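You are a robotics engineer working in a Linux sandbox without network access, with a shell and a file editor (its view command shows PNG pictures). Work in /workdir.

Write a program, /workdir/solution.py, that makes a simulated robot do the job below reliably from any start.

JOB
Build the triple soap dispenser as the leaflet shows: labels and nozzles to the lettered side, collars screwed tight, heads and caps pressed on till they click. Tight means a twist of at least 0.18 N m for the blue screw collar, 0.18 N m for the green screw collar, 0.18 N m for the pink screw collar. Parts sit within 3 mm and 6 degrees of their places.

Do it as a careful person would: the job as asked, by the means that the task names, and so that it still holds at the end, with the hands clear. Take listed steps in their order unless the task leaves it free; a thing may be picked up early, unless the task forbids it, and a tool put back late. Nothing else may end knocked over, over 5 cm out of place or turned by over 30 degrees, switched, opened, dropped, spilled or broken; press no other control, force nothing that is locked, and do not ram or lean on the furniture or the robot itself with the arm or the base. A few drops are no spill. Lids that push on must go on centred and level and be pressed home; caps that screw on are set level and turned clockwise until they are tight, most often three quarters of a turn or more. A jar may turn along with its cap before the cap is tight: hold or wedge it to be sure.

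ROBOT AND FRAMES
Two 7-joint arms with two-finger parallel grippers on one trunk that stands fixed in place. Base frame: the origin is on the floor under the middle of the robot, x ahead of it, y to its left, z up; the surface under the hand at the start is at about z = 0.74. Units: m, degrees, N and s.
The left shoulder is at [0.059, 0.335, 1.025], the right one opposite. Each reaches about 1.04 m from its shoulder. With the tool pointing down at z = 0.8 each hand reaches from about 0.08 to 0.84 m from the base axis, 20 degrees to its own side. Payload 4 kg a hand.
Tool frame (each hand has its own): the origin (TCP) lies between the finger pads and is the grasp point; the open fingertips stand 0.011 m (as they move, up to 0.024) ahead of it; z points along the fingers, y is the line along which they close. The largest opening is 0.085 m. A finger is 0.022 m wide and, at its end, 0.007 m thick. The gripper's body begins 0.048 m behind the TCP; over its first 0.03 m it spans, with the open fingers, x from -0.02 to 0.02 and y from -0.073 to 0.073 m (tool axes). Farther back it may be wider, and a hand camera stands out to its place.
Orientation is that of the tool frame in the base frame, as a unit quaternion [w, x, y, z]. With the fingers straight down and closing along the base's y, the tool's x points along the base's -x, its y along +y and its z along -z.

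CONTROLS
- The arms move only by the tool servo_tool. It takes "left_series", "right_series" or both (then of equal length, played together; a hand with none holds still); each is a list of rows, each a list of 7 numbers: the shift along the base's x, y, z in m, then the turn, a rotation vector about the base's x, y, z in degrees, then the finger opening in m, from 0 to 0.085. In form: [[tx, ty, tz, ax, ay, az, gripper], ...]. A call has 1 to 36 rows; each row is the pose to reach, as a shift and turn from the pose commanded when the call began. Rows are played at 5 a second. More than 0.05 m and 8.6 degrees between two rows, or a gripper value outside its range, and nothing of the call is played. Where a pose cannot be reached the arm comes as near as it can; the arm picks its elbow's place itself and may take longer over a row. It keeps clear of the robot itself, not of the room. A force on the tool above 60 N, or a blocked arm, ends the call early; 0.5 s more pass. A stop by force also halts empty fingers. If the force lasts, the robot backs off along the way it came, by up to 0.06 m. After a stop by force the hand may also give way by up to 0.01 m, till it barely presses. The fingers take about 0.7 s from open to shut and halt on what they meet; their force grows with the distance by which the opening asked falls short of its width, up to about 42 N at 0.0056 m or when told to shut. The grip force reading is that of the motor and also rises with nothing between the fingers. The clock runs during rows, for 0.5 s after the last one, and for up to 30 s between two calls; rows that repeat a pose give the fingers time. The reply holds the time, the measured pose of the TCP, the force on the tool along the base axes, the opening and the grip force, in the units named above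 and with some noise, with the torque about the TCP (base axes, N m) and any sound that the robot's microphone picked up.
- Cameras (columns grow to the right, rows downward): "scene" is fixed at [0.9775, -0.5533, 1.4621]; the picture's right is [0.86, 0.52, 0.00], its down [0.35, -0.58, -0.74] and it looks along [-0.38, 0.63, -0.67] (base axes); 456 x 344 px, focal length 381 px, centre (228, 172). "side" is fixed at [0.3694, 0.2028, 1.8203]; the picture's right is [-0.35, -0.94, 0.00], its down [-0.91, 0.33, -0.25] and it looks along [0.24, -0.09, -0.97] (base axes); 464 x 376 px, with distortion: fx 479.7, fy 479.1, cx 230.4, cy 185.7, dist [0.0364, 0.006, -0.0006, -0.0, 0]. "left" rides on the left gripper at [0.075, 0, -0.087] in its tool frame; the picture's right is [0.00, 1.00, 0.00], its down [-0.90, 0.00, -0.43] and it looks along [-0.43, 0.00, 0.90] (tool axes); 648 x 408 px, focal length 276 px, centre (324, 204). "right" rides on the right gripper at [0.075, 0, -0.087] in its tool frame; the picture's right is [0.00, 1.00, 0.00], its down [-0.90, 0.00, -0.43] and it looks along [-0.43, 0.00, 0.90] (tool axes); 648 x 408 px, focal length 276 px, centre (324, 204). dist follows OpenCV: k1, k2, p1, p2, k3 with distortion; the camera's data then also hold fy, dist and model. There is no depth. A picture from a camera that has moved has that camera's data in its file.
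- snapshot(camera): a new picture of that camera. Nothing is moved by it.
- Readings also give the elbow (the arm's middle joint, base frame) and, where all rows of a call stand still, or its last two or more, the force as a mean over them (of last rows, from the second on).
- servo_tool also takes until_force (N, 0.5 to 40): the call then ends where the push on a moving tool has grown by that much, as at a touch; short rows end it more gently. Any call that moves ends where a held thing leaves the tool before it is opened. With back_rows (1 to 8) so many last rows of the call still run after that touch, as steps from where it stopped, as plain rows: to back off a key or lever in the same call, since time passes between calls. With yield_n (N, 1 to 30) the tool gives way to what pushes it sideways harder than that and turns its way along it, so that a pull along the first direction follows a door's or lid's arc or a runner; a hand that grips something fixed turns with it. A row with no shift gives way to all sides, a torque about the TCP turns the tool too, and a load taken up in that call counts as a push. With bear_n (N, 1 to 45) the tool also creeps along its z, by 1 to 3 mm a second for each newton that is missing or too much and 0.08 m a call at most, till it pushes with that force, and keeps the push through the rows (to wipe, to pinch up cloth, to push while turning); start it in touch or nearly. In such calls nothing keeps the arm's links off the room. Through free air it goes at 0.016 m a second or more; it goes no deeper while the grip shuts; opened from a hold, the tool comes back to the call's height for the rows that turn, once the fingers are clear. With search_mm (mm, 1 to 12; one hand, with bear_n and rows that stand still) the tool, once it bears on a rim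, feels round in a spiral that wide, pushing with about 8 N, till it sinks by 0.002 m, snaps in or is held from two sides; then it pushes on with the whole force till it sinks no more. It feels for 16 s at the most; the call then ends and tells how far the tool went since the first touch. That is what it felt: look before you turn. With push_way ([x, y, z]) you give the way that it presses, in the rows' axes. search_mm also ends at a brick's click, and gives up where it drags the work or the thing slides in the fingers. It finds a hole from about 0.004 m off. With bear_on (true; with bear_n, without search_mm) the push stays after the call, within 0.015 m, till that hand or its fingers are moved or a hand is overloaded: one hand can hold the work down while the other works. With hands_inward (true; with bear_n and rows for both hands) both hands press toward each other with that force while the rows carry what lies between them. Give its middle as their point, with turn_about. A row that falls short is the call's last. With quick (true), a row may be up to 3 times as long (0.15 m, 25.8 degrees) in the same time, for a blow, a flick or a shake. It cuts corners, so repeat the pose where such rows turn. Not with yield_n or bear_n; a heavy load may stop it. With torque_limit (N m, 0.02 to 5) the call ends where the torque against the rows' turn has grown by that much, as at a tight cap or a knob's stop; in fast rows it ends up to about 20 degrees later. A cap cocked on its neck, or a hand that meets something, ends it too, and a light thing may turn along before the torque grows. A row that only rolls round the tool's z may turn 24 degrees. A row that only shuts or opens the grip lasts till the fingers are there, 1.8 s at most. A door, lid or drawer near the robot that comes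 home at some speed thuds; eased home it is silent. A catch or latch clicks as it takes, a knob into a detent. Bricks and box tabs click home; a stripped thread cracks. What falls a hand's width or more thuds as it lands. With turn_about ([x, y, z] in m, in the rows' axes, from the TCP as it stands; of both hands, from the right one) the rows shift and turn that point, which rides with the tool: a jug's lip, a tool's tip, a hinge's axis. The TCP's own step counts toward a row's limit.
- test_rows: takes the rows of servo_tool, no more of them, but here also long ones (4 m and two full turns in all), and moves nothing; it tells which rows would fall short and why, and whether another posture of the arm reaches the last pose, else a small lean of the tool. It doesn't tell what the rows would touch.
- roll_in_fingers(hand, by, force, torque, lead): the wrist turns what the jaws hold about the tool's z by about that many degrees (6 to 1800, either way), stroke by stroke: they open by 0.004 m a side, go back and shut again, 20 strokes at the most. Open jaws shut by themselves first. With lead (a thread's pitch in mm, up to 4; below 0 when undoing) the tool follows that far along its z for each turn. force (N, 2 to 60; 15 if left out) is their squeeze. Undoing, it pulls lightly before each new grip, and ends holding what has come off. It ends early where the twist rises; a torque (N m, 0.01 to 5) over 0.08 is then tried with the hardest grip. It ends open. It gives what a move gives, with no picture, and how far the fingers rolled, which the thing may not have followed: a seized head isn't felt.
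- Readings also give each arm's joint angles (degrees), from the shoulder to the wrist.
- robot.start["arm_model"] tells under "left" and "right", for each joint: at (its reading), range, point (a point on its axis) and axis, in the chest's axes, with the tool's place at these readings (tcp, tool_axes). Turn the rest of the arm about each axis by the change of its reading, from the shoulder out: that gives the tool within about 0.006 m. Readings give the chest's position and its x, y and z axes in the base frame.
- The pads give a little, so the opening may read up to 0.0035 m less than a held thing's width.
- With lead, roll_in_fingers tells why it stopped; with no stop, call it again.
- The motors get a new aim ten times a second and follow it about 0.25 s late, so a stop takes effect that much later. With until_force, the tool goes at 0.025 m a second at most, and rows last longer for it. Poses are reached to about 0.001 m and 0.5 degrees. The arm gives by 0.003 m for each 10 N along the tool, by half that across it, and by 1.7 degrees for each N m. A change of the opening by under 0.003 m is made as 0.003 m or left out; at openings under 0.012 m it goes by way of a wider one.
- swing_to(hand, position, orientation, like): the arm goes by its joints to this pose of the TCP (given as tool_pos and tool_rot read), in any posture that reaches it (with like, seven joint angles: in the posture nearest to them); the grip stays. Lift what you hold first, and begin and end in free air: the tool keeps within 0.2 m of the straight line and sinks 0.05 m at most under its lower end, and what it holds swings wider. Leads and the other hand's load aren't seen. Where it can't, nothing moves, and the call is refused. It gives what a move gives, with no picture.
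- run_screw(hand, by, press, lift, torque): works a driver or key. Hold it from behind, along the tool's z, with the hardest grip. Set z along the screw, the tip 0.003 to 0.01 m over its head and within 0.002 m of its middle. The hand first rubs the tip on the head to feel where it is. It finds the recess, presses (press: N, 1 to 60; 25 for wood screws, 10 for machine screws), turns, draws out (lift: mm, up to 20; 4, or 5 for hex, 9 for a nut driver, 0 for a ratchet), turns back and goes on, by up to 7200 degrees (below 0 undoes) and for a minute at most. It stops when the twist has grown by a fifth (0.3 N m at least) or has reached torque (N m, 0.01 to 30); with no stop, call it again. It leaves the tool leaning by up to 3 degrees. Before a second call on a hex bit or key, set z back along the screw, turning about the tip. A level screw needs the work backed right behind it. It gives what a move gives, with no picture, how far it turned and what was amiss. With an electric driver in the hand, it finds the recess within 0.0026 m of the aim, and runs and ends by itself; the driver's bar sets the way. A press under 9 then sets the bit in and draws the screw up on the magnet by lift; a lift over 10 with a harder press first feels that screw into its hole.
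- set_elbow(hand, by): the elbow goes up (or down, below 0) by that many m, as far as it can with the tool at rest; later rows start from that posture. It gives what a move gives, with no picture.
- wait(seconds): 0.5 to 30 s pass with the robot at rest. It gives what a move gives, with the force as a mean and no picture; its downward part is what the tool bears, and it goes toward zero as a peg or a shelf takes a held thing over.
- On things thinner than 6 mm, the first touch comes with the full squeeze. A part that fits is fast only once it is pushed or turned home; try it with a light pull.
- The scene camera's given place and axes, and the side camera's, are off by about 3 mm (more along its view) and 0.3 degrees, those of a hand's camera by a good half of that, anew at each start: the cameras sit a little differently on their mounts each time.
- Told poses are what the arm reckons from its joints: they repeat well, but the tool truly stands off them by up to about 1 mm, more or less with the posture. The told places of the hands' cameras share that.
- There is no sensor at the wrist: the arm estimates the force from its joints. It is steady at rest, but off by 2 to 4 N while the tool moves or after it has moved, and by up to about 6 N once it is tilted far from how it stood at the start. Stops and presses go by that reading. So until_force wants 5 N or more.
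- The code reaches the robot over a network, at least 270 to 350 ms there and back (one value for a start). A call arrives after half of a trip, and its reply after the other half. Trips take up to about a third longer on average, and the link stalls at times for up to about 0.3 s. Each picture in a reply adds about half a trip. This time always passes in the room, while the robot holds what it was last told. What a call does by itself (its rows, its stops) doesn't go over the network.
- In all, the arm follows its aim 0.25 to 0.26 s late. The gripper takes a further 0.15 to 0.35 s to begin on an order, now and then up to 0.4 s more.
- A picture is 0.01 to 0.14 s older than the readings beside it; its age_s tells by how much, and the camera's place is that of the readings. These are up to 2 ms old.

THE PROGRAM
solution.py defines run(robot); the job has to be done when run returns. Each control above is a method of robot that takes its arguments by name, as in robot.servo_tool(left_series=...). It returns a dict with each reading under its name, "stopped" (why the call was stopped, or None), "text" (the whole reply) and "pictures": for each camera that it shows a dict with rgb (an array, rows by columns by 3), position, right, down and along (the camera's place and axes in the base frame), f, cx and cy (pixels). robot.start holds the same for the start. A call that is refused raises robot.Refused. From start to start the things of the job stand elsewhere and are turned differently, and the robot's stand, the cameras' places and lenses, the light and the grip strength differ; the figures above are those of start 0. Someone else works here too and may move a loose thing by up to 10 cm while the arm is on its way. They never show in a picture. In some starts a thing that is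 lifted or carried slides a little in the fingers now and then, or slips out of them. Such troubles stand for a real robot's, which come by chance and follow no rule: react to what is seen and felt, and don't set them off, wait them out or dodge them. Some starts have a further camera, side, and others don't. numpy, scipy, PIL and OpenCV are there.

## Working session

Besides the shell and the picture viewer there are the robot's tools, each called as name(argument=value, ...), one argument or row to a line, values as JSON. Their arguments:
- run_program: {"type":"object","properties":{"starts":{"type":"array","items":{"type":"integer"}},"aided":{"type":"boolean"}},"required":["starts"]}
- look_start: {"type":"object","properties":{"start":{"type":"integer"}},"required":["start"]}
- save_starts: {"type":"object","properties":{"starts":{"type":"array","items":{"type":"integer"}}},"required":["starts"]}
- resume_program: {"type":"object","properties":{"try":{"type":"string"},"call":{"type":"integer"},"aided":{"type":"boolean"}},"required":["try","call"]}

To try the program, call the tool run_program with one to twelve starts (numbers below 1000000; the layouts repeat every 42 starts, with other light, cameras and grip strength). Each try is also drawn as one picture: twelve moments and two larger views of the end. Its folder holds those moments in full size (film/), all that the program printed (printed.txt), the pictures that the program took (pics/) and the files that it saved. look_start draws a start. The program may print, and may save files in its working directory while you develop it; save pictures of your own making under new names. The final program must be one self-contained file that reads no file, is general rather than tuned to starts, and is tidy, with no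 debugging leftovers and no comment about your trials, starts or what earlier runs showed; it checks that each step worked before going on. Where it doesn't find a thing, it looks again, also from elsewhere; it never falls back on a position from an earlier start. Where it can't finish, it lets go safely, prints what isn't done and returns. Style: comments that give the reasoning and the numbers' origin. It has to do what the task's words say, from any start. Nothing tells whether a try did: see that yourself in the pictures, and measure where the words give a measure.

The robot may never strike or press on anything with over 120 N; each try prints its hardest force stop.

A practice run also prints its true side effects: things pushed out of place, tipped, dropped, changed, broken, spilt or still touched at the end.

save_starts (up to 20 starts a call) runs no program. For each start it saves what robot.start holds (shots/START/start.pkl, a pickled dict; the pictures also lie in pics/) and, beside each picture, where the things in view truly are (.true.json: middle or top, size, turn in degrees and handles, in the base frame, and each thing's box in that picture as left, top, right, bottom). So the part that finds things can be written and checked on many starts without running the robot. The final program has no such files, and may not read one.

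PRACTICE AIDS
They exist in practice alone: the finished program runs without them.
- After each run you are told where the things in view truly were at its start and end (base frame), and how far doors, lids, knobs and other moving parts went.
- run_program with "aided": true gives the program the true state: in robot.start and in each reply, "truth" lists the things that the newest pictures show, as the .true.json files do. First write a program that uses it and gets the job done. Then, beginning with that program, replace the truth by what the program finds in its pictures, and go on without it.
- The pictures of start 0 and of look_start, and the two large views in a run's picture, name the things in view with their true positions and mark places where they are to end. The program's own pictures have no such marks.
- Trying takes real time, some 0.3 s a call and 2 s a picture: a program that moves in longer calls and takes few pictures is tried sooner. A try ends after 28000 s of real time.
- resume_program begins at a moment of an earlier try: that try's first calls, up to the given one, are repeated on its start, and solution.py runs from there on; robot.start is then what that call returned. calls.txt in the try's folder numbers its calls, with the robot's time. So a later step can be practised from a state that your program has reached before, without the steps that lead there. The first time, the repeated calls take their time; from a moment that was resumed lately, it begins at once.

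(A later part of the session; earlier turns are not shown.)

```bash
cd /workdir && cat src/e_vision.py; cat dev/trace.py; cat tools/build.sh; ls runs/039_start151/pics | tr '\n' ' '
```

```text
# ------------------------------------------------------------------------------------------------
# Seeing: pictures, and fitting shapes to their edges
# ------------------------------------------------------------------------------------------------

# Weights on r, g, b that answer to one colour and not to grey, so shadows leave no edge in them.
HUE = {"blue": (-1.0, 0.0, 1.0), "green": (-0.5, 1.0, -0.5), "pink": (1.0, -1.0, 0.0),
       "wood": (1.0, 0.0, -1.0), "white": (-0.7, 0.0, 1.3)}


def ramp(value, low, high):
    return np.clip((value - low) / (high - low), 0, 1)


class View:
    """A picture, scaled so that the table reads (1, 1, 1) whatever the light and the camera. The table
    is the commonest light grey in the upper 0.6 of the picture; the gripper fills the rest."""

    def __init__(self, picture, arm):
        f, cx, cy = picture["f"], picture["cx"] - 0.5, picture["cy"] - 0.5      # OpenCV counts from pixel centres
        self.lens = np.array([[f, 0, cx], [0, f, cy], [0, 0, 1]])
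        self.arm, self.tool, self.maps = arm, arm.pose, {}
        self.held = [arm.load.at(arm.pose @ arm.grip)] if arm.load else []
        half = gripper_boxes(arm.width)[:5]
        self.boxes = np.concatenate([half, np.sort(half * (1, -1, 1), axis=1)])
        rgb = np.asarray(picture["rgb"], np.float32)
        self.size = rgb.shape[1::-1]
        pixels = rgb[:int(0.6 * len(rgb)):4, ::4].reshape(-1, 3)
        grey = pixels[(np.ptp(pixels, axis=1) < 0.2 * pixels.max(axis=1)) & (pixels.min(axis=1) > 85)]
        self.rgb = rgb / np.float32(np.median(grey, axis=0) if len(grey) > 200 else 150.0)

    @property
    def pose(self):
        return self.tool @ self.arm.mount

    def from_tool(self, tool):
        """The same camera with the tool elsewhere, to foresee what it would show from there."""
        view, move = copy.copy(self), tool @ inverse(self.tool)
        view.tool, view.held = tool, [part.at(move @ part.pose) for part in self.held]
        return view

    def project(self, points):
        """Pixels and depths."""
        local = carry(inverse(self.pose), points)
        return (local @ self.lens[:2].T) / np.maximum(local[..., 2:], 0.004), local[..., 2]

    def sample(self, image, pixels):
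        pixels = np.float32(pixels)
        return cv2.remap(image, pixels[..., 0], pixels[..., 1], cv2.INTER_LINEAR, borderMode=cv2.BORDER_REPLICATE)

    def likeness(self, colour):
        """For each pixel, from 0 to 1, how much it looks like this colour. The ramps lie between what the
        table and what the parts read; the stand and the yoke are a faintly bluish slate."""
        if colour not in self.maps:
            r, g, b = cv2.split(cv2.GaussianBlur(self.rgb, (0, 0), 0.7))
            total = r + g + b + 0.25            # the constant keeps the grain of black things colourless
            self.maps[colour] = np.float32({
                "blue": lambda: ramp((b - r) / total, 0.07, 0.13) * ramp(b, 0.15, 0.3),
                "green": lambda: ramp((g - np.maximum(r, b)) / total, 0.035, 0.075),
                "pink": lambda: ramp((r - g) / total, 0.07, 0.13) * ramp((b - g) / total, -0.02, 0.0),
                "wood": lambda: ramp((r - b) / total, 0.06, 0.12) * ramp((g - b) / total, 0.02, 0.05) * (r > g),
                "slate": lambda: np.interp(cv2.blur((b - r) / total, (3, 3)),
                                           (-0.004, 0.018, 0.05, 0.08), (0, 1, 1, 0)),
                "black": lambda: ramp(-np.maximum(np.maximum(r, g), b), -0.75, -0.42),
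                "white": lambda: ramp(np.minimum(r, b) / self.shade(g), 1.06, 1.2),
                "light": lambda: ramp(np.minimum(np.minimum(r, g), b), 0.3, 0.45),
                "bare": lambda: ramp(g, 0.55, 0.7) * ramp(-np.ptp([r, g, b], axis=0) / total, -0.05, -0.03),
            }[colour]())
        return self.maps[colour]

    def tint(self, colour, points):
        """The likeness at these points."""
        return self.sample(self.likeness(colour), self.project(points)[0][None])[0]

    def shade(self, light):
        """How bright the table is round each pixel; white parts are only a fifth brighter."""
        table = np.where(self.likeness("bare") > 0.5, np.minimum(light, 1.9), 1.0)
        return cv2.medianBlur(np.uint8(128 * table), 71) / 128

    def open_pixels(self, parts):
        """1 where neither the gripper nor one of these parts is in the picture."""
        mask = np.ones(self.size[::-1], np.uint8)
        solids = [carry(self.tool, list(itertools.product(*box.T))) for box in self.boxes]
        solids += [carry(part.pose, s.corners) for part in parts + self.held for s in part.kind.shape.solids]
        for corners in solids:
            pixels, depth = self.project(corners)
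            if depth.min() > 0.005:
                cv2.fillConvexPoly(mask, cv2.convexHull(np.int32(np.round(pixels))), 0)
        return np.float32(cv2.erode(mask, np.ones((3, 3), np.uint8), borderValue=0))

    def shows(self, points, parts, but=None, margin=4):
        """Which points are in the picture and hidden neither by the gripper nor by a part."""
        pixels, depth = self.project(points)
        shown = (depth > 0.02) & ((pixels > margin) & (pixels < np.subtract(self.size, margin + 1))).all(axis=1)
        eye = self.pose[:3, 3]
        if shown.any():     # where each line of sight enters and leaves each of the gripper's boxes
            start = carry(inverse(self.tool), eye)
            way = carry(inverse(self.tool), points) - start
            cuts = (self.boxes[:, :, None] - start) / np.where(np.abs(way) < 1e-9, 1e-9, way)
            enter, leave = cuts.min(axis=1).max(axis=2), cuts.max(axis=1).min(axis=2)
            shown &= ~((enter < leave) & (enter < 1) & (leave > 0)).any(axis=0)
        way = points - eye
        way /= np.linalg.norm(way, axis=1, keepdims=True)
        for part in parts + self.held:
            shape = part.kind.shape
            middle = carry(part.pose, (0, 0, shape.height / 2)) - eye
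            test = shown & (middle @ middle - (way @ middle) ** 2 < shape.radius ** 2 + shape.height ** 2 / 4)
            if test.any() and part is not but:
                back = inverse(part.pose)
                shown[test] = ~shape.blocks(carry(back, points[test]), carry(back, eye))
        return shown

    def detail(self, points, parts, but=None):
        """How well the points show, as the mean of the pixels to a millimetre at each."""
        distance = np.linalg.norm(points - self.pose[:3, 3], axis=1)
        return float((self.shows(points, parts, but, margin=10) * 0.001 * self.lens[0, 0] / distance).mean())


class Edges:
    """A part's edges in one view: their points, how each one's pixel moves across the edge with the
    point (`pull`), how far off the picture's edge lies (`off`, in pixels) and how clear it is.
    They are sought `reach` m to either side, and 2 pixels at least."""

    def __init__(self, part, view, reach, others):
        shape, eye = part.kind.shape, view.pose[:3, 3]
        points, across, hole, outline, seen = shape.edges(carry(inverse(part.pose), eye))
        points, across = carry(part.pose, points), across @ part.pose[:3, :3].T
        for side in (0.0015, -0.0015):          # an edge next to a cover would be taken for the cover's
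            if seen.any():
                seen[seen] = view.shows(points[seen] + side * across[seen], others, but=part)
        self.view, self.points = view, points[seen]
        self.pull, self.off, self.weight, self.reach = np.zeros((0, 3)), np.zeros(0), np.zeros(0), np.zeros(0)
        if not seen.any():
            return
        pixels, depth = view.project(self.points)
        normal = across[seen] @ view.pose[:3, :2]
        scale = np.linalg.norm(normal, axis=1, keepdims=True)
        normal /= scale
        self.pull = across[seen] * view.lens[0, 0] / (depth[:, None] * scale)

        # The colours along a line across the edge, in half pixels, as the mean of three such lines.
        reach = max(2, round(reach * view.lens[0, 0] / np.median(depth)))
        steps = np.arange(-reach - 3, reach + 3.01, 0.5)
        line = pixels[:, None] + steps[:, None] * normal[:, None]
        profile = sum(view.sample(view.rgb, line + k * (normal[:, ::-1] * (1, -1))[:, None]) for k in (-1, 0, 1)) / 3
        slope = gaussian_filter1d(profile, 1.6, axis=1, order=1) * 2
        answer = np.sqrt((slope ** 2).mean(axis=2))
        if shape.look == "hue":
            answer[outline[seen]] = -(slope @ HUE[part.colour])[outline[seen]]
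            answer[hole[seen]] = np.maximum(slope.mean(axis=2), slope @ HUE[part.colour])[hole[seen]]
        elif shape.look == "dark":
            answer[outline[seen]] = slope.mean(axis=2)[outline[seen]]

        # The strongest peak, with near ones preferred; a parabola through it gives the fraction.
        peak = (answer >= np.roll(answer, 1, axis=1)) & (answer >= np.roll(answer, -1, axis=1))
        peak &= np.abs(steps) <= reach
        best = np.where(peak, answer * np.exp(-0.8 * (steps / reach) ** 2), -1).argmax(axis=1).clip(1, len(steps) - 2)
        rows = np.arange(len(best))
        before, top, after = (answer[rows, best + k] for k in (-1, 0, 1))
        self.off = steps[best] + 0.25 * np.clip((before - after) / np.minimum(before - 2 * top + after, -1e-9), -2, 2)
        self.reach = np.full(len(rows), reach)
        self.weight = ramp(top, 0.012, 0.05) * peak[rows, best]        # grain alone gives slopes of about 0.01

    def slopes(self, about):
        """How `off` shrinks with a shift (m) and a turn (degrees) about this point."""
        return np.hstack([self.pull, np.radians(np.cross(self.points - about, self.pull))])


EDGE_NOISE = 0.6    # pixels; about twice the scatter, since neighbouring points err alike


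def solve(edges, slopes, moved, freedom):
    """The step that best explains the edges, ignoring strays, given that the unknowns have already
    `moved` from where they were believed to within `freedom`; and the share of the edge points that
    then lie within a pixel of a clear edge."""
    off, weight, reach = (np.concatenate([getattr(e, name) for e in edges]) for name in ("off", "weight", "reach"))
    prior = 1 / np.maximum(freedom, 1e-7) ** 2
    step = np.zeros(len(prior))
    for narrowing in np.geomspace(1, 4, 6):
        weights = weight / (1 + ((off - slopes @ step) * narrowing / reach) ** 2) ** 2 / EDGE_NOISE ** 2
        normal = slopes.T @ (slopes * weights[:, None]) + np.diag(prior)
        step = np.linalg.solve(normal, slopes.T @ (weights * off) - prior * moved)
    support = (np.sqrt(weight) * (np.abs(off - slopes @ step) < 1.0)).sum() / max(len(off), 1)
    return step, float(support)


def nudge(step, about):
    """The move that a shift and a turn about this point make up."""
    return frame(about + step[:3], turn(step[3:])) @ frame(-about)


def narrowing_from(reach):
    """How far to seek the edges in each round of a fit."""
    return [reach / 2 ** k for k in range(5) if reach / 2 ** k > 0.0012] + [0.0, 0.0]


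class Fit:
    """Moves the parts as one body onto their edges in the views. `freedom` gives the doubt in x, y, z
    and in the turns about them, along the axes of `pivot` and about its origin. `support` is the share
    of the `count` edge points that the pictures bear out: 0.45 to 1 for a part that is there."""

    def __init__(self, parts, views, others, freedom, reach, pivot=None):
        pivot = frame(parts[0].pose[:3, 3]) if pivot is None else pivot
        axes = np.kron(np.eye(2), pivot[:3, :3])
        self.moved = np.zeros(6)
        for within in narrowing_from(reach):
            edges = [Edges(part, view, within, others) for part in parts for view in views]
            slopes = np.concatenate([e.slopes(pivot[:3, 3]) for e in edges]) @ axes
            step, self.support = solve(edges, slopes, self.moved, np.array(freedom, float))
            for part in parts:
                part.pose = nudge(axes @ step, pivot[:3, 3]) @ part.pose
            pivot = shifted(pivot, *(axes @ step)[:3])
            self.moved += step
        self.count = len(slopes)


def on_table(xy, yaw, z=0.0):
    """The freedom of a thing that cannot tip."""
    return (xy, xy, z, 0, 0, yaw)


def calibrate(arm, views, parts):
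    """Finds how the camera sits on its mount: the same parts must show in the same places in views
    taken with the tool turned different ways. The parts' places are solved along with it. The mount is
    said to be off by a good half of 3 mm and 0.3 degrees."""
    parts = [part.at(part.pose) for part in parts]
    freedom = np.array([0.002] * 3 + [0.25] * 3 + [0.003, 0.003, 2.0] * len(parts))
    moved = np.zeros(len(freedom))
    for within in narrowing_from(0.006):
        edges, slopes = [], []
        for (k, part), view in itertools.product(enumerate(parts), views):
            edges.append(Edges(part, view, within, parts))
            slopes.append(np.zeros((len(edges[-1].off), len(freedom))))
            slopes[-1][:, :6] = -edges[-1].slopes(view.pose[:3, 3]) @ np.kron(np.eye(2), view.pose[:3, :3])
            slopes[-1][:, 6 + 3 * k:9 + 3 * k] = edges[-1].slopes(part.pose[:3, 3])[:, [0, 1, 5]]
        step = solve(edges, np.concatenate(slopes), moved, freedom)[0]
        moved += step
        arm.mount = arm.mount @ nudge(step[:6], np.zeros(3))
        for part, (x, y, yaw) in zip(parts, step[6:].reshape(-1, 3)):
            part.pose = nudge(np.array([x, y, 0, 0, 0, yaw]), part.pose[:3, 3]) @ part.pose
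import pickle, sys, time, traceback
_T={'log':open('log.txt','w'),'n':0,'job':None,'pics':open('views.pkl','wb')}
def log(*a):
    j=_T['job']; t=j.bench.arms[0].readings.get('time_s',0) if j else 0
    _T['log'].write(f"{t:6.0f} "+' '.join(map(str,a))+'\n'); _T['log'].flush()
_print=print
def print(*a):
    log('PRINT',*a)
    if 'Not done' in a[0]: _print(*a)
_init=Job.__init__
def _newinit(self,robot):
    _init(self,robot); _T['job']=self
Job.__init__=_newinit
def _look(self):
    self.call('wait',seconds=0.5); r=self.robot.snapshot(camera=self.side); p=r['pictures'][self.side]
    self.view=View(p,self); b=_T['job'].bench
    f=sys._getframe(1); tag=f.f_code.co_name
    d={k:v for k,v in p.items() if k!='rgb'}
    d.update(png=cv2.imencode('.png',np.asarray(p['rgb']))[1].tobytes(),tool=self.pose,side=self.side,width=self.width,tag=tag,n=_T['n'],mount=self.mount.copy(),truth=r.get('truth'),
             load=(self.load.name,self.load.colour,self.grip.copy()) if self.load else None,
             parts=[(q.name,q.colour,q.pose.copy(),q in b.fitted) for q in b.standing()])
    pickle.dump(d,_T['pics']); _T['pics'].flush()
    extra=''
    if self.load and r.get('truth'):
        K=self.load.kind; key={BOTTLE:'bottle',YOKE:'yoke p',CAP:'lock',INSERT:'insert',COLLAR:'collar',HEAD:'head'}[K]
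        c=carry(self.pose@self.grip,(0,-0.012*(K is HEAD),K.shape.height/2))
        ts=[t for t in r['truth'] if key in t['name']]
        if ts:
            t=min(ts,key=lambda t:length(c-t['centre']))
            extra=f"true-held {np.round((t['centre']-c)@self.pose[:3,:3]*1e3,1)} tilt {t['tilt']} yaw {wrap(t['yaw']-yaw_of(self.pose@self.grip),K.period) if K.period else 0:.0f}"
    if tag=='take' and r.get('truth'):
        q=f.f_locals['part']; c=carry(q.pose,(0,-0.012*(q.kind is HEAD),q.kind.shape.height/2))
        t=min(r['truth'],key=lambda t:length(c-t['centre']))
        if not q.stands or t['tilt']>1: extra=f"true-lying {np.round((t['centre']-c)*1e3,1)} tilt {t['tilt']} / {lean_of(q.pose):.0f}"
    log('#',_T['n'],self.side,tag,extra); _T['n']+=1
    return self.view
Arm.look=_look
_call=Arm.call
def _newcall(self,control,**a):
    r=_call(self,control,**a)
    odd=[l[:150] for l in r['text'].split('\n') if l and not l.startswith(('left_','right_','chest','time','left joints','right joints','stops so far'))]
    if odd and not('until_force' in a and len(odd)==1 and 'heard' not in odd[0] and 'changed by as much' in odd[0]): log('  reply',control,[k for k in a if 'series' not in k],odd)
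    j=r.get(self.side+'_joint angles'); e=r.get(self.side+'_elbow')
    if j and (j[1]<-5 or e[1]>.58 or 'short' in r['text'] or control=='set_elbow'): log('  posture',self.side,j,e)
    return r
Arm.call=_newcall
_run=run
def run(robot):
    t0=time.process_time()
    try: _run(robot)
    except Exception as e: log(traceback.format_exc()); _print('CRASH',repr(e))
    log('END cpu',round(time.process_time()-t0))
    _print('t',_T['job'].bench.arms[0].readings['time_s'],'fitted',len(_T['job'].bench.fitted)-1)
_work=Job.work
def _newwork(self):
    try: _work(self)
    except Exception: log(traceback.format_exc()); raise
Job.work=_newwork
#!/bin/bash
# usage: build.sh [extra files appended]; with none, the log(...) lines are stripped (final build)
cd /workdir
python3 - "$@" <<'PY'
import sys,glob,re
files=sorted(glob.glob('src/*.py'))
parts=[open(f).read().strip('\n') for f in files+sys.argv[1:]]
s='\n\n\n'.join(parts)+'\n'
if not sys.argv[1:]: s=re.sub(r'(?m)^ *log\(.*\n','',s)
open('solution.py','w').write(s)
PY
python3 -m py_compile solution.py
000_left.json 000_left.png 000_right.json 000_right.png 000_scene.json 000_scene.png 000_side.json 000_side.png 005_left.json 005_left.png 009_left.json 009_left.png 012_left.json 012_left.png 016_left.json 016_left.png 020_left.json 020_left.png 024_left.json 024_left.png 027_left.json 027_left.png 032_right.json 032_right.png 036_right.json 036_right.png 040_right.json 040_right.png 044_right.json 044_right.png 047_right.json 047_right.png 051_right.json 051_right.png 055_right.json 055_right.png 060_left.json 060_left.png 064_left.json 064_left.png 070_left.json 070_left.png 075_left.json 075_left.png 083_left.json 083_left.png 088_left.json 088_left.png 093_left.json 093_left.png 102_left.json 102_left.png 106_left.json 106_left.png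 109_left.json 109_left.png 114_left.json 114_left.png 122_left.json 122_left.png 127_left.json 127_left.png 132_left.json 132_left.png 141_left.json 141_left.png 144_left.json 144_left.png 149_left.json 149_left.png 152_left.json 152_left.png 159_left.json 159_left.png 163_left.json 163_left.png 168_left.json 168_left.png 176_left.json 176_left.png 180_left.json 180_left.png 184_left.json 184_left.png 188_left.json 188_left.png 195_left.json 195_left.png 199_left.json 199_left.png 204_left.json 204_left.png 211_left.json 211_left.png 217_right.json 217_right.png 220_right.json 220_right.png 227_right.json 227_right.png 231_right.json 231_right.png 237_right.json 237_right.png 240_right.json 240_right.png 244_right.json 244_right.png 247_right.json 247_right.png 254_right.json 254_right.png 257_right.json 257_right.png 260_right.json 260_right.png 263_right.json 263_right.png 270_right.json 270_right.png 273_right.json 273_right.png 276_right.json 276_right.png 280_right.json 280_right.png 284_right.json 284_right.png 290_right.json 290_right.png 293_right.json 293_right.png 296_right.json 296_right.png 300_right.json 300_right.png 306_right.json 306_right.png 309_right.json 309_right.png 312_right.json 312_right.png 316_right.json 316_right.png 322_right.json 322_right.png 325_right.json 325_right.png 328_right.json 328_right.png 332_right.json 332_right.png 338_right.json 338_right.png 341_right.json 341_right.png 344_right.json 344_right.png 348_right.json 348_right.png 354_right.json 354_right.png 357_right.json 357_right.png 360_right.json 360_right.png 363_right.json 363_right.png 370_right.json 370_right.png 373_right.json 373_right.png 376_right.json 376_right.png 379_right.json 379_right.png 385_right.json 385_right.png 389_right.json 389_right.png 392_right.json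 392_right.png 395_right.json 395_right.png 401_right.json 401_right.png 404_right.json 404_right.png 408_right.json 408_right.png 411_right.json 411_right.png 414_right.json 414_right.png 420_right.json 420_right.png 423_right.json 423_right.png 426_right.json 426_right.png 430_right.json 430_right.png 436_right.json 436_right.png 439_right.json 439_right.png 442_right.json 442_right.png 445_right.json 445_right.png 452_right.json 452_right.png 455_right.json 455_right.png 458_right.json 458_right.png 461_right.json 461_right.png 467_right.json 467_right.png 470_right.json 470_right.png 473_right.json 473_right.png 477_right.json 477_right.png 
```

```bash
cd /workdir && cp solution.py final_039.py && tools/build.sh dev/trace.py && md5sum solution.py
```

```text
365a6947dd0ce56f80a0b5a90d8a6aac  solution.py
```

run_program(
  starts=[151,140],
)

```text
start 151: the program ran to its end; ended at 892 s after 484 calls; force stops 0; side effects: none; picture: runs/040_start151/film.png
truly, at the start (base frame, m): dispenser stand middle [0.515, 0.055, 0.796], turned -93.0 degrees; blue dispenser bottle middle [0.59, 0.313, 0.796], turned -172.0 degrees; pump insert middle [0.497, -0.247, 0.812], turned -75.0 degrees; green dispenser bottle middle [0.656, 0.19, 0.796], turned -35.0 degrees; pump insert middle [0.51, -0.295, 0.812], turned -75.0 degrees; pink dispenser bottle middle [0.625, 0.099, 0.796], turned 14.0 degrees; pump insert middle [0.524, -0.343, 0.812], turned -75.0 degrees; yoke plate middle [0.419, 0.344, 0.758], turned -82.0 degrees; blue screw collar middle [0.52, -0.145, 0.749], turned -37.0 degrees; blue pump head middle [0.358, -0.391, 0.75], turned 15.0 degrees; green screw collar middle [0.664, 0.029, 0.749], turned 37.0 degrees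; green pump head middle [0.407, -0.26, 0.75], turned -179.0 degrees; pink screw collar middle [0.395, 0.058, 0.749], turned 102.0 degrees; pink pump head middle [0.616, -0.225, 0.75], turned 3.0 degrees; lock cap middle [0.429, -0.015, 0.749], turned -106.0 degrees; lock cap middle [0.389, 0.167, 0.749], turned -78.0 degrees
truly, at the end (base frame, m): dispenser stand middle [0.515, 0.055, 0.796], turned -93.0 degrees; blue dispenser bottle middle [0.518, 0.123, 0.804], turned -93.0 degrees; pump insert middle [0.497, -0.247, 0.812], turned -75.0 degrees; green dispenser bottle middle [0.514, 0.054, 0.804], turned -93.0 degrees; pump insert middle [0.51, -0.295, 0.812], turned -75.0 degrees; pink dispenser bottle middle [0.511, -0.013, 0.804], turned -93.0 degrees; pump insert middle [0.524, -0.343, 0.812], turned -75.0 degrees; yoke plate middle [0.514, 0.055, 0.838], turned -93.0 degrees; blue screw collar middle [0.52, -0.145, 0.749], turned -37.0 degrees; blue pump head middle [0.358, -0.391, 0.75], turned 15.0 degrees; green screw collar middle [0.664, 0.029, 0.749], turned 37.0 degrees; green pump head middle [0.407, -0.26, 0.75], turned -179.0 degrees; pink screw collar middle [0.395, 0.058, 0.749], turned 102.0 degrees; pink pump head middle [0.616, -0.225, 0.75], turned 3.0 degrees; lock cap middle [0.429, -0.015, 0.749], turned -106.0 degrees; lock cap middle [0.38, 0.169, 0.749], turned -71.0 degrees
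Stopped: it went wrong too often. Not done: left cap, right cap, blue bottle's insert, green bottle's insert, pink bottle's insert, blue collar, green collar, pink collar, blue head, green head, pink head.
t 891.4 fitted 4

start 140: the program ran to its end; ended at 1686 s after 838 calls; force stops 0; side effects: none; picture: runs/040_start140/film.png
truly, at the start (base frame, m): dispenser stand middle [0.737, 0.169, 0.796], turned 91.0 degrees; blue dispenser bottle middle [0.513, 0.349, 0.796], turned 77.0 degrees; pump insert middle [0.725, -0.104, 0.812], turned -88.0 degrees; green dispenser bottle middle [0.507, 0.21, 0.796], turned -97.0 degrees; pump insert middle [0.726, -0.154, 0.812], turned -88.0 degrees; pink dispenser bottle middle [0.555, 0.506, 0.796], turned 165.0 degrees; pump insert middle [0.727, -0.204, 0.812], turned -88.0 degrees; yoke plate middle [0.635, 0.3, 0.758], turned -86.0 degrees; blue screw collar middle [0.808, -0.118, 0.749], turned 167.0 degrees; blue pump head middle [0.853, -0.207, 0.75], turned 83.0 degrees; green screw collar middle [0.639, -0.202, 0.749], turned -22.0 degrees; green pump head middle [0.558, -0.219, 0.75], turned 83.0 degrees; pink screw collar middle [0.557, -0.079, 0.749], turned -76.0 degrees; pink pump head middle [0.636, 0.077, 0.75], turned 92.0 degrees; lock cap middle [0.562, 0.127, 0.749], turned -96.0 degrees; lock cap middle [0.721, 0.45, 0.749], turned -126.0 degrees
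truly, at the end (base frame, m): dispenser stand middle [0.737, 0.169, 0.796], turned 91.0 degrees; blue dispenser bottle middle [0.738, 0.1, 0.804], turned 91.0 degrees; pump insert middle [0.738, 0.099, 0.843], turned -74.0 degrees; green dispenser bottle middle [0.738, 0.168, 0.804], turned 91.0 degrees; pump insert middle [0.738, 0.168, 0.843], turned -88.0 degrees; pink dispenser bottle middle [0.737, 0.236, 0.804], turned 91.0 degrees; pump insert middle [0.737, 0.236, 0.843], turned -89.0 degrees; yoke plate middle [0.738, 0.168, 0.838], turned -89.0 degrees; blue screw collar middle [0.738, 0.1, 0.857], turned -135.0 degrees; blue pump head middle [0.75, 0.1, 0.902], turned 92.0 degrees; green screw collar middle [0.738, 0.168, 0.857], turned -5.0 degrees; green pump head middle [0.75, 0.168, 0.902], turned 91.0 degrees; pink screw collar middle [0.737, 0.236, 0.857], turned -55.0 degrees; pink pump head middle [0.749, 0.236, 0.902], turned 89.0 degrees; lock cap middle [0.739, 0.055, 0.851], turned -50.0 degrees; lock cap middle [0.736, 0.283, 0.851], turned -139.0 degrees
t 1686.2 fitted 15
```

```bash
cd /workdir && grep -n "TAKE yoke" runs/040_start151/log.txt; awk '/TAKE yoke/{f=1} f' runs/040_start151/log.txt | cut -c1-160 | head -90
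```

```text
193:   360 TAKE yoke left cost 4.0 tilt 10 10 lean 0 0 roll 106 124
   360 TAKE yoke left cost 4.0 tilt 10 10 lean 0 0 roll 106 124
   360 travel 11 [0.919 0.914 0.911 0.91 ] 
   365 # 49 left take 
   365 refit yoke [ 0.3 -0.2  0.1] 0.79 124
   372 # 50 left take 
   372 refit yoke [-0.2  0.1 -0. ] 0.83 124
   377 travel 13 [0.797 0.874 0.902 0.917] [[0.42, 0.34], [0.47, 0.2], [0.51, 0.05]]
   383 # 51 left put 
   383 in hand 48.0 -0.1 [-0.2  0.2  0.1  0.   0.   0. ] 0.89 96
   383 build [-0.4  0.2  0.2] 0.8 43
   383 travel 4 [0.917 0.917 0.917 0.917] 
   387 # 52 left look_at 
   387 in hand 48.0 -0.0 [-0.2  0.3  0.   0.   0.   0. ] 0.87 96
   387 build [-0.6  0.3  0.1] 0.8 190
   387 travel 4 [0.917 0.917 0.917 0.917] [[0.43, 0.05], [0.49, 0.05], [0.51, 0.05]]
   392 # 53 left enter 
   392 in hand 48.0 -0.2 [-0.3  0.2  0.2 -0.   0.1  0. ] 0.92 96
   392 build [ 0.1 -0.1  0.2] 0.77 249
   396 aim [ 0.5 -0.2] [0.1 0.  0.1]
   399 TOUCH 0 0.3 [0.5 0.2] [-0.4  0.8  1.4]
   404 # 54 left check_place 
   404 build [ 0.4  0.2 -0.5] 0.84 230
   404 FITTED yoke [0. 0.] 0.0 False
   404 TAKE cap right cost 2.9 tilt -10 -10 lean 0 0 roll 193 186
   411 travel 27 [1.02  0.991 0.951 0.905] 
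   420 # 55 right take 
   420 refit cap [ 0.2  0.1 -0. ] 1.0 54
   426 # 56 right take 
   426 refit cap [ 0.3  0.2 -0. ] 0.95 60
   431 travel 12 [0.79  0.79  0.857 0.918] [[0.39, 0.16], [0.46, 0.23], [0.52, 0.17]]
   437 # 57 right put 
   437 build [ 1.1  0.6 -0.3] 0.36 81
   442 # 58 right enter 
   442 build [-0.2 -0.1  0. ] 0.33 170
   442 PRINT Setback: the stand is not where it was
   446 travel 4 [0.922 0.922 0.922 0.922] 
   450 # 59 right look_at 
   450 travel 5 [0.922 0.922 0.922 0.922] 
   454 # 60 right look_at 
   454 travel 5 [0.922 0.922 0.922 0.922] 
   458 # 61 right look_at 
   458 build [-0.4 -0.1  0.3] 0.64 683
   458 build [-0.4 -0.1  0.3] 0.64 683
   458 build [-0.4  6.4  0.3] 0.64 683
   458 build [ 6.1 -0.1  3.3] 0.64 683
   458 build [ 6.1  6.4 -2.7] 0.64 683
   458 build [ 6.1 -0.1  6.3] 0.64 683
   458 build [ 6.1  6.4 -5.7] 0.64 685
   458 build [ 6.1 -6.6 -2.7] 0.64 683
   458 build [0.4 1.8 1.9] 0.3 609
   458 build [ 6.1 -6.6  0.3] 0.65 683
   458 build [5.7 5.5 0.4] 0.25 656
   458 build [-0.4  6.4  6.3] 0.65 683
   458 build [ 0.4 -4.7  1.9] 0.29 609
   458 travel 7 [0.922 0.922 0.91  0.918] [[0.6, 0.01], [0.56, 0.09], [0.52, 0.17]]
   468 # 62 right put 
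   468 build [ 0.5 -0.2 -0.3] 0.3 98
   468 PRINT Setback: the stand is not where it was
   472 travel 4 [0.922 0.922 0.922 0.922] 
   476 # 63 right look_at 
   476 travel 5 [0.922 0.922 0.922 0.922] 
   480 # 64 right look_at 
   480 travel 5 [0.922 0.922 0.922 0.922] 
   484 # 65 right look_at 
   484 build [0.1 0.2 0.1] 0.67 692
   484 build [0.1 0.2 0.1] 0.67 692
   484 build [0.1 6.7 0.1] 0.67 692
   484 build [6.6 0.2 3.1] 0.67 692
   484 build [ 0.2 -6.3 -5.9] 0.67 692
   484 build [  0.1 -12.8   3.1] 0.66 690
   484 build [ 6.6 -6.3 -2.9] 0.67 692
   484 build [-0.1  8.4  0.1] 0.28 696
   484 build [ 0.6  5.9 -0.8] 0.17 640
   484 build [ 0.1 -6.3  6.1] 0.67 692
   484 build [ 1.1 -4.5 -1.2] 0.23 629
   484 build [ 1.1 -5.2  3. ] 0.06 660
   484 build [-0.1  8.4  3.1] 0.28 695
   484 travel 9 [0.922 0.892 0.906 0.918] [[0.6, -0.03], [0.56, 0.07], [0.52, 0.17]]
   494 # 66 right put 
   494 build [ 0.5 -0.1 -0.3] 0.36 78
   498 # 67 right enter 
   498 build [-0.2  0.   0.1] 0.28 189
   498 PRINT Setback: the stand is not where it was
   502 travel 4 [0.922 0.922 0.922 0.922] 
   506 # 68 right look_at 
   506 travel 5 [0.922 0.922 0.922 0.922] 
   510 # 69 right look_at 
   510 travel 5 [0.922 0.922 0.922 0.922] 
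   514 # 70 right look_at 
   514 build [-0.6  0.1  0.1] 0.63 686
```

```bash
cd /workdir && awk '/TAKE blue head/{f=1} f' runs/040_start140/log.txt | grep -v -e travel -e '^ *[0-9]* build' | cut -c1-170 | head -150
```

```text
  1270 TAKE blue head right cost 7.3 tilt -15 -15 lean 0 0 roll 185 246
  1284 # 116 right take 
  1284 refit blue head [-1.  -0.3 -0.5] 0.99 96
  1292 # 117 right take 
  1292 refit blue head [ 0.3  0.4 -0.2] 0.96 86
  1306 SET DOWN -0.3
  1316 # 118 right look_at 
  1316 sighting blue head 0.67 [ 0.641 -0.351  0.75 ]
  1320 # 119 right look_at 
  1328 # 120 right look_at 
  1333 # 121 right look_at 
  1333 blue head [(0.88, 0.71, 223, 0.67, 1), (0.82, 0.66, 225, 0.67, 11), (0.62, 0.52, 251, 0.72, 98), (0.59, 0.42, 273, 0.69, 98)]
  1333 FOUND blue head [ 0.641 -0.35   0.753] 0
  1333 TAKE blue head right cost 6.2 tilt -30 -30 lean 0 0 roll 256 206
  1348   reply set_elbow ['hand', 'by'] ['right hand out of reach, approached as far as the arm can: row 1']
  1348   posture right [16.3, 35.5, 4.4, 83.5, 31.9, 57.1, -91.7] [0.2958, -0.2668, 1.3672]
  1350 # 122 right take 
  1350 refit blue head [-1.6 -1.1  1.8] 1.0 87
  1359 # 123 right take 
  1359 refit blue head [ 0.5 -0.2 -0.3] 0.86 90
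  1374 # 124 right put 
  1374 in hand 23.6 -0.0 [ 0.4  0.2  0.  -0.   0.1 -0.3] 0.42 76
  1378 # 125 right enter 
  1378 in hand 23.6 -0.0 [ 0.4  0.2  0.  -0.1  0.  -0.1] 0.43 74
  1383 aim [0.2 0.3] [ 0.1 -0.2 -0.1]
  1385 TOUCH 0 0.3 [0.5 0.1] [ 0.6 -2.8 -0.9]
  1387 bear 14 [ 0.2 -0.7] [-3.4 -4.7 10.4] 0.1 False
  1389 bear 18 [-0.8 -1.2] [-3.2 -4.6 14.7] 0.3 False
  1391 bear 22 [-0.8 -1.2] [-1.7 -1.5 18.6] 0.5 False
  1393 bear 26 [-0.4 -0.4] [-3.6 -3.  23.5] 0.6 False
  1395 bear 30 [-0.9 -0.8] [-1.7 -2.9 28.9] 1.2 False
  1397 bear 6 [-0.4 -0.7] [ 1.1 -0.5  4.9] -0.2 False
  1403 # 126 right check_place 
  1403 refit blue head [-0.6 -1.4  6.1] 0.66 82
  1403 FITTED blue head [-0.6 -1.4] 6.1 False
  1403 PRINT Setback: the blue head has turned
  1408 TAKE blue head left cost 1.7 tilt -20 -20 lean 0 0 roll 170 163
  1420 # 127 left take 
  1420 refit blue head [-1.   1.6 -1.4] 0.8 88
  1426 # 128 left take 
  1426 refit blue head [1.  0.3 0.1] 0.62 88
  1435 # 129 left put 
  1435 in hand 23.6 0.0 [-0.1 -0.4 -0.   0.  -0.  -1.7] 0.59 64
  1435 refit blue collar [-0.8  0.4 -0. ] 0.96 25
  1441 # 130 left enter 
  1441 in hand 23.6 0.0 [-0.1 -0.4 -0.   0.1  0.  -1.7] 0.59 64
  1441 refit blue collar [-1.   0.5 -0. ] 0.94 47
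  1445 aim [-0.4 -0.5] [ 0.   0.2 -0.2]
  1448 TOUCH 0 -0.6 [ 0.7 -0.5] [ 0.1 -1.4  0.3]
  1450 bear 14 [ 0.  -0.4] [-4.1  1.1 14.8] 0.2 False
  1452 bear 18 [-1.   0.3] [-3.2  1.2 19.1] 0.5 False
  1454 bear 22 [-0.8  0.3] [-4.9  0.8 23.3] 0.8 False
  1456 bear 26 [-1.2  0.2] [-5.2  0.1 27.4] 1.4 False
  1458 bear 30 [-1.3  0. ] [-4.9  1.9 30.4] 1.7 False
  1460 bear 6 [-1.2  0.5] [ 1.8 -1.1  7.6] 0.6 False
  1466 # 131 left check_place 
  1466 refit blue head [0.3 0.  1.1] 0.66 87
  1466 FITTED blue head [0.3 0. ] 1.1 False
  1466 TOP -20
  1474 bear 14 [ 0.1 -0.2] [-2.9  2.  14.7] 0.1 False
  1476 bear 22 [-0.7  0.5] [-3.3  1.9 22.7] 0.3 False
  1478 bear 28 [-0.8  0.5] [-4.1  1.1 27.8] 0.9 False
  1480 bear 34 [-1.   0.3] [-5.   2.  34.9] 1.4 False
  1483   reply servo_tool ['bear_n', 'push_way'] ['heard: snap', 'stopped in row 6 (left hand): the arm was blocked; the commanded pose is now the measured one']
  1483 bear 40 [-1.2  0.5] [-1.5  0.3  2.8] 0.8 True
  1485 bear 6 [-0.4  0.1] [-1.6  0.3  6.7] 0.6 True
  1488 # 132 left check_place 
  1488 refit blue head [ 0.4 -0.1  0.6] 1.0 20
  1488 FITTED blue head [ 0.6 -0.1] 1.7 True
  1488 TAKE green head left cost 2.6 tilt -20 -20 lean 0 0 roll 240 210
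  1494 # 133 left take 
  1494 refit green head [ 0.1  0.3 -0.2] 1.0 101
  1502 # 134 left take 
  1502 refit green head [-0.2  0.1 -0.1] 0.93 91
  1517 # 135 left put 
  1517 in hand 23.6 0.0 [-0.8 -0.3 -0.   0.  -0.1 -0.2] 0.74 63
  1517 refit green collar [-0.2  1.9  0. ] 0.78 27
  1522 # 136 left enter 
  1522 in hand 23.6 0.1 [-0.8 -0.1 -0.1  0.  -0.1  0.1] 0.66 62
  1522 refit green collar [0.2 1.8 0. ] 0.78 54
  1526 aim [ 0.2 -0.1] [-0.3 -0.1 -0.4]
  1528 TOUCH 0 0.1 [ 0.5 -0.8] [-1.2 -1.8  0.9]
  1530 bear 14 [-0.3 -0.5] [-2.5 -1.8 13.5] 0.6 False
  1532   reply servo_tool ['bear_n', 'push_way'] ['heard: snap']
  1532 bear 18 [-0.6 -0.5] [-3.8 -0.2 18.2] 1.4 True
  1535 bear 6 [-1. -0.] [ 0.1 -0.8  5.8] 1.5 True
  1540 # 137 left check_place 
  1540 refit green head [-0.5 -0.7  0.7] 0.55 91
  1540 FITTED green head [-0.5 -0.7] 0.7 True
  1540 TAKE pink head left cost 1.7 tilt 10 10 lean 0 0 roll 41 21
  1549 # 138 left take 
  1549 refit pink head [ 0.1 -0.3 -0.1] 1.0 86
  1558 # 139 left take 
  1558 refit pink head [ 0.3 -0.1 -0.3] 0.96 79
  1570 # 140 left put 
  1570 in hand 23.6 0.0 [-0.1 -0.2 -0.  -0.  -0.  -0.1] 0.67 46
  1570 refit pink collar [-0.4  2.3  0. ] 0.74 43
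  1577 # 141 left enter 
  1577 in hand 23.6 0.0 [-0.1 -0.2 -0.   0.  -0.  -0.3] 0.69 46
  1577 refit pink collar [-0.5  2.2  0. ] 0.75 91
  1581 aim [-0.6  0.2] [-0.4  0.1  0.1]
  1584 TOUCH 0 0.2 [0.7 0.2] [-1.3 -0.3  1.4]
  1586 bear 14 [-0.3 -0.1] [-2.3  0.4 17.8] 0.4 False
  1588 bear 18 [-0.6  0.1] [-1.1  1.3 19.5] 0.3 False
  1590 bear 22 [-0.3  0.3] [-1.5  0.4 22.8] 0.5 False
  1592 bear 26 [-0.4  0.1] [-2.   1.1 26. ] 1.0 False
  1594 bear 30 [-0.5  0.3] [-2.5 -0.3 30.1] 4.6 False
  1596 bear 6 [-0.6 -0.1] [1.5 0.1 7.1] 3.6 False
  1602 # 142 left check_place 
  1602 refit pink head [ 1.8 -0.1  4.9] 0.94 79
  1602 FITTED pink head [ 1.8 -0.1] 4.9 False
  1602 PRINT Setback: the pink head has turned
  1606 TAKE pink head left cost 1.7 tilt -10 -10 lean 0 0 roll 182 177
  1616 # 143 left take 
  1616 refit pink head [-2.3  0.1 -0.1] 0.62 86
  1622 # 144 left take 
  1622 refit pink head [-0.5  0.1 -0.3] 0.64 86
  1631 # 145 left put 
  1631 in hand 23.6 0.1 [-0.5 -0.3 -0.1  0.  -0.1  0.3] 0.79 49
  1631 refit pink collar [-0.7  1.6 -0. ] 0.88 24
  1636 # 146 left enter 
  1636 in hand 23.6 0.1 [-0.5 -0.2 -0.1 -0.  -0.1  0. ] 0.64 49
  1636 refit pink collar [-0.6  1.8 -0. ] 0.72 58
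  1640 aim [ 0.  -0.5] [ 0.  -0.3  0.1]
  1643 TOUCH 0 -1.0 [ 0.6 -0. ] [1.5 0.2 1.3]
  1645 bear 14 [0.4 0. ] [-1.1  0.6 13.6] 0.2 False
  1647 bear 18 [-0.3  0.2] [-1.3  1.2 17.9] 0.3 False
  1649 bear 22 [-0.3  0.3] [-1.9  0.8 22.7] 0.5 False
  1651 bear 26 [-0.5  0.2] [-2.6  1.  25.9] 0.6 False
  1653 bear 30 [-0.6  0.2] [-2.8  0.  28.2] 2.4 False
  1655 bear 6 [-0.7  0. ] [ 1.  -1.2  6.8] 2.3 False
  1660 # 147 left check_place 
  1660 refit pink head [-0.6 -0.1 -2.5] 0.65 88
  1660 FITTED pink head [-0.6 -0.1] -2.5 False
  1660 TOP -10
  1670 bear 14 [-0.4  0.2] [-1.7  0.3 12.6] 0.1 False
  1672 bear 22 [-0.4  0.1] [-3.6  0.6 22.2] 0.3 False
  1674 bear 28 [-0.9  0.2] [-3.4  1.  26.7] 0.6 False
  1676   reply servo_tool ['bear_n', 'push_way'] ['heard: snap']
  1676 bear 34 [-0.8  0.2] [-4.   0.8 33.6] 1.2 True
  1678 bear 6 [-1.   0.2] [ 0.  -2.   6.1] 1.2 True
  1682 # 148 left check_place 
  1682 refit pink head [ 1.3  0.6 -1.3] 0.53 41
  1682 FITTED pink head [0.7 0.5] -3.9 True
  1682 PRINT The dispenser is built.
  1686 END cpu 97
```

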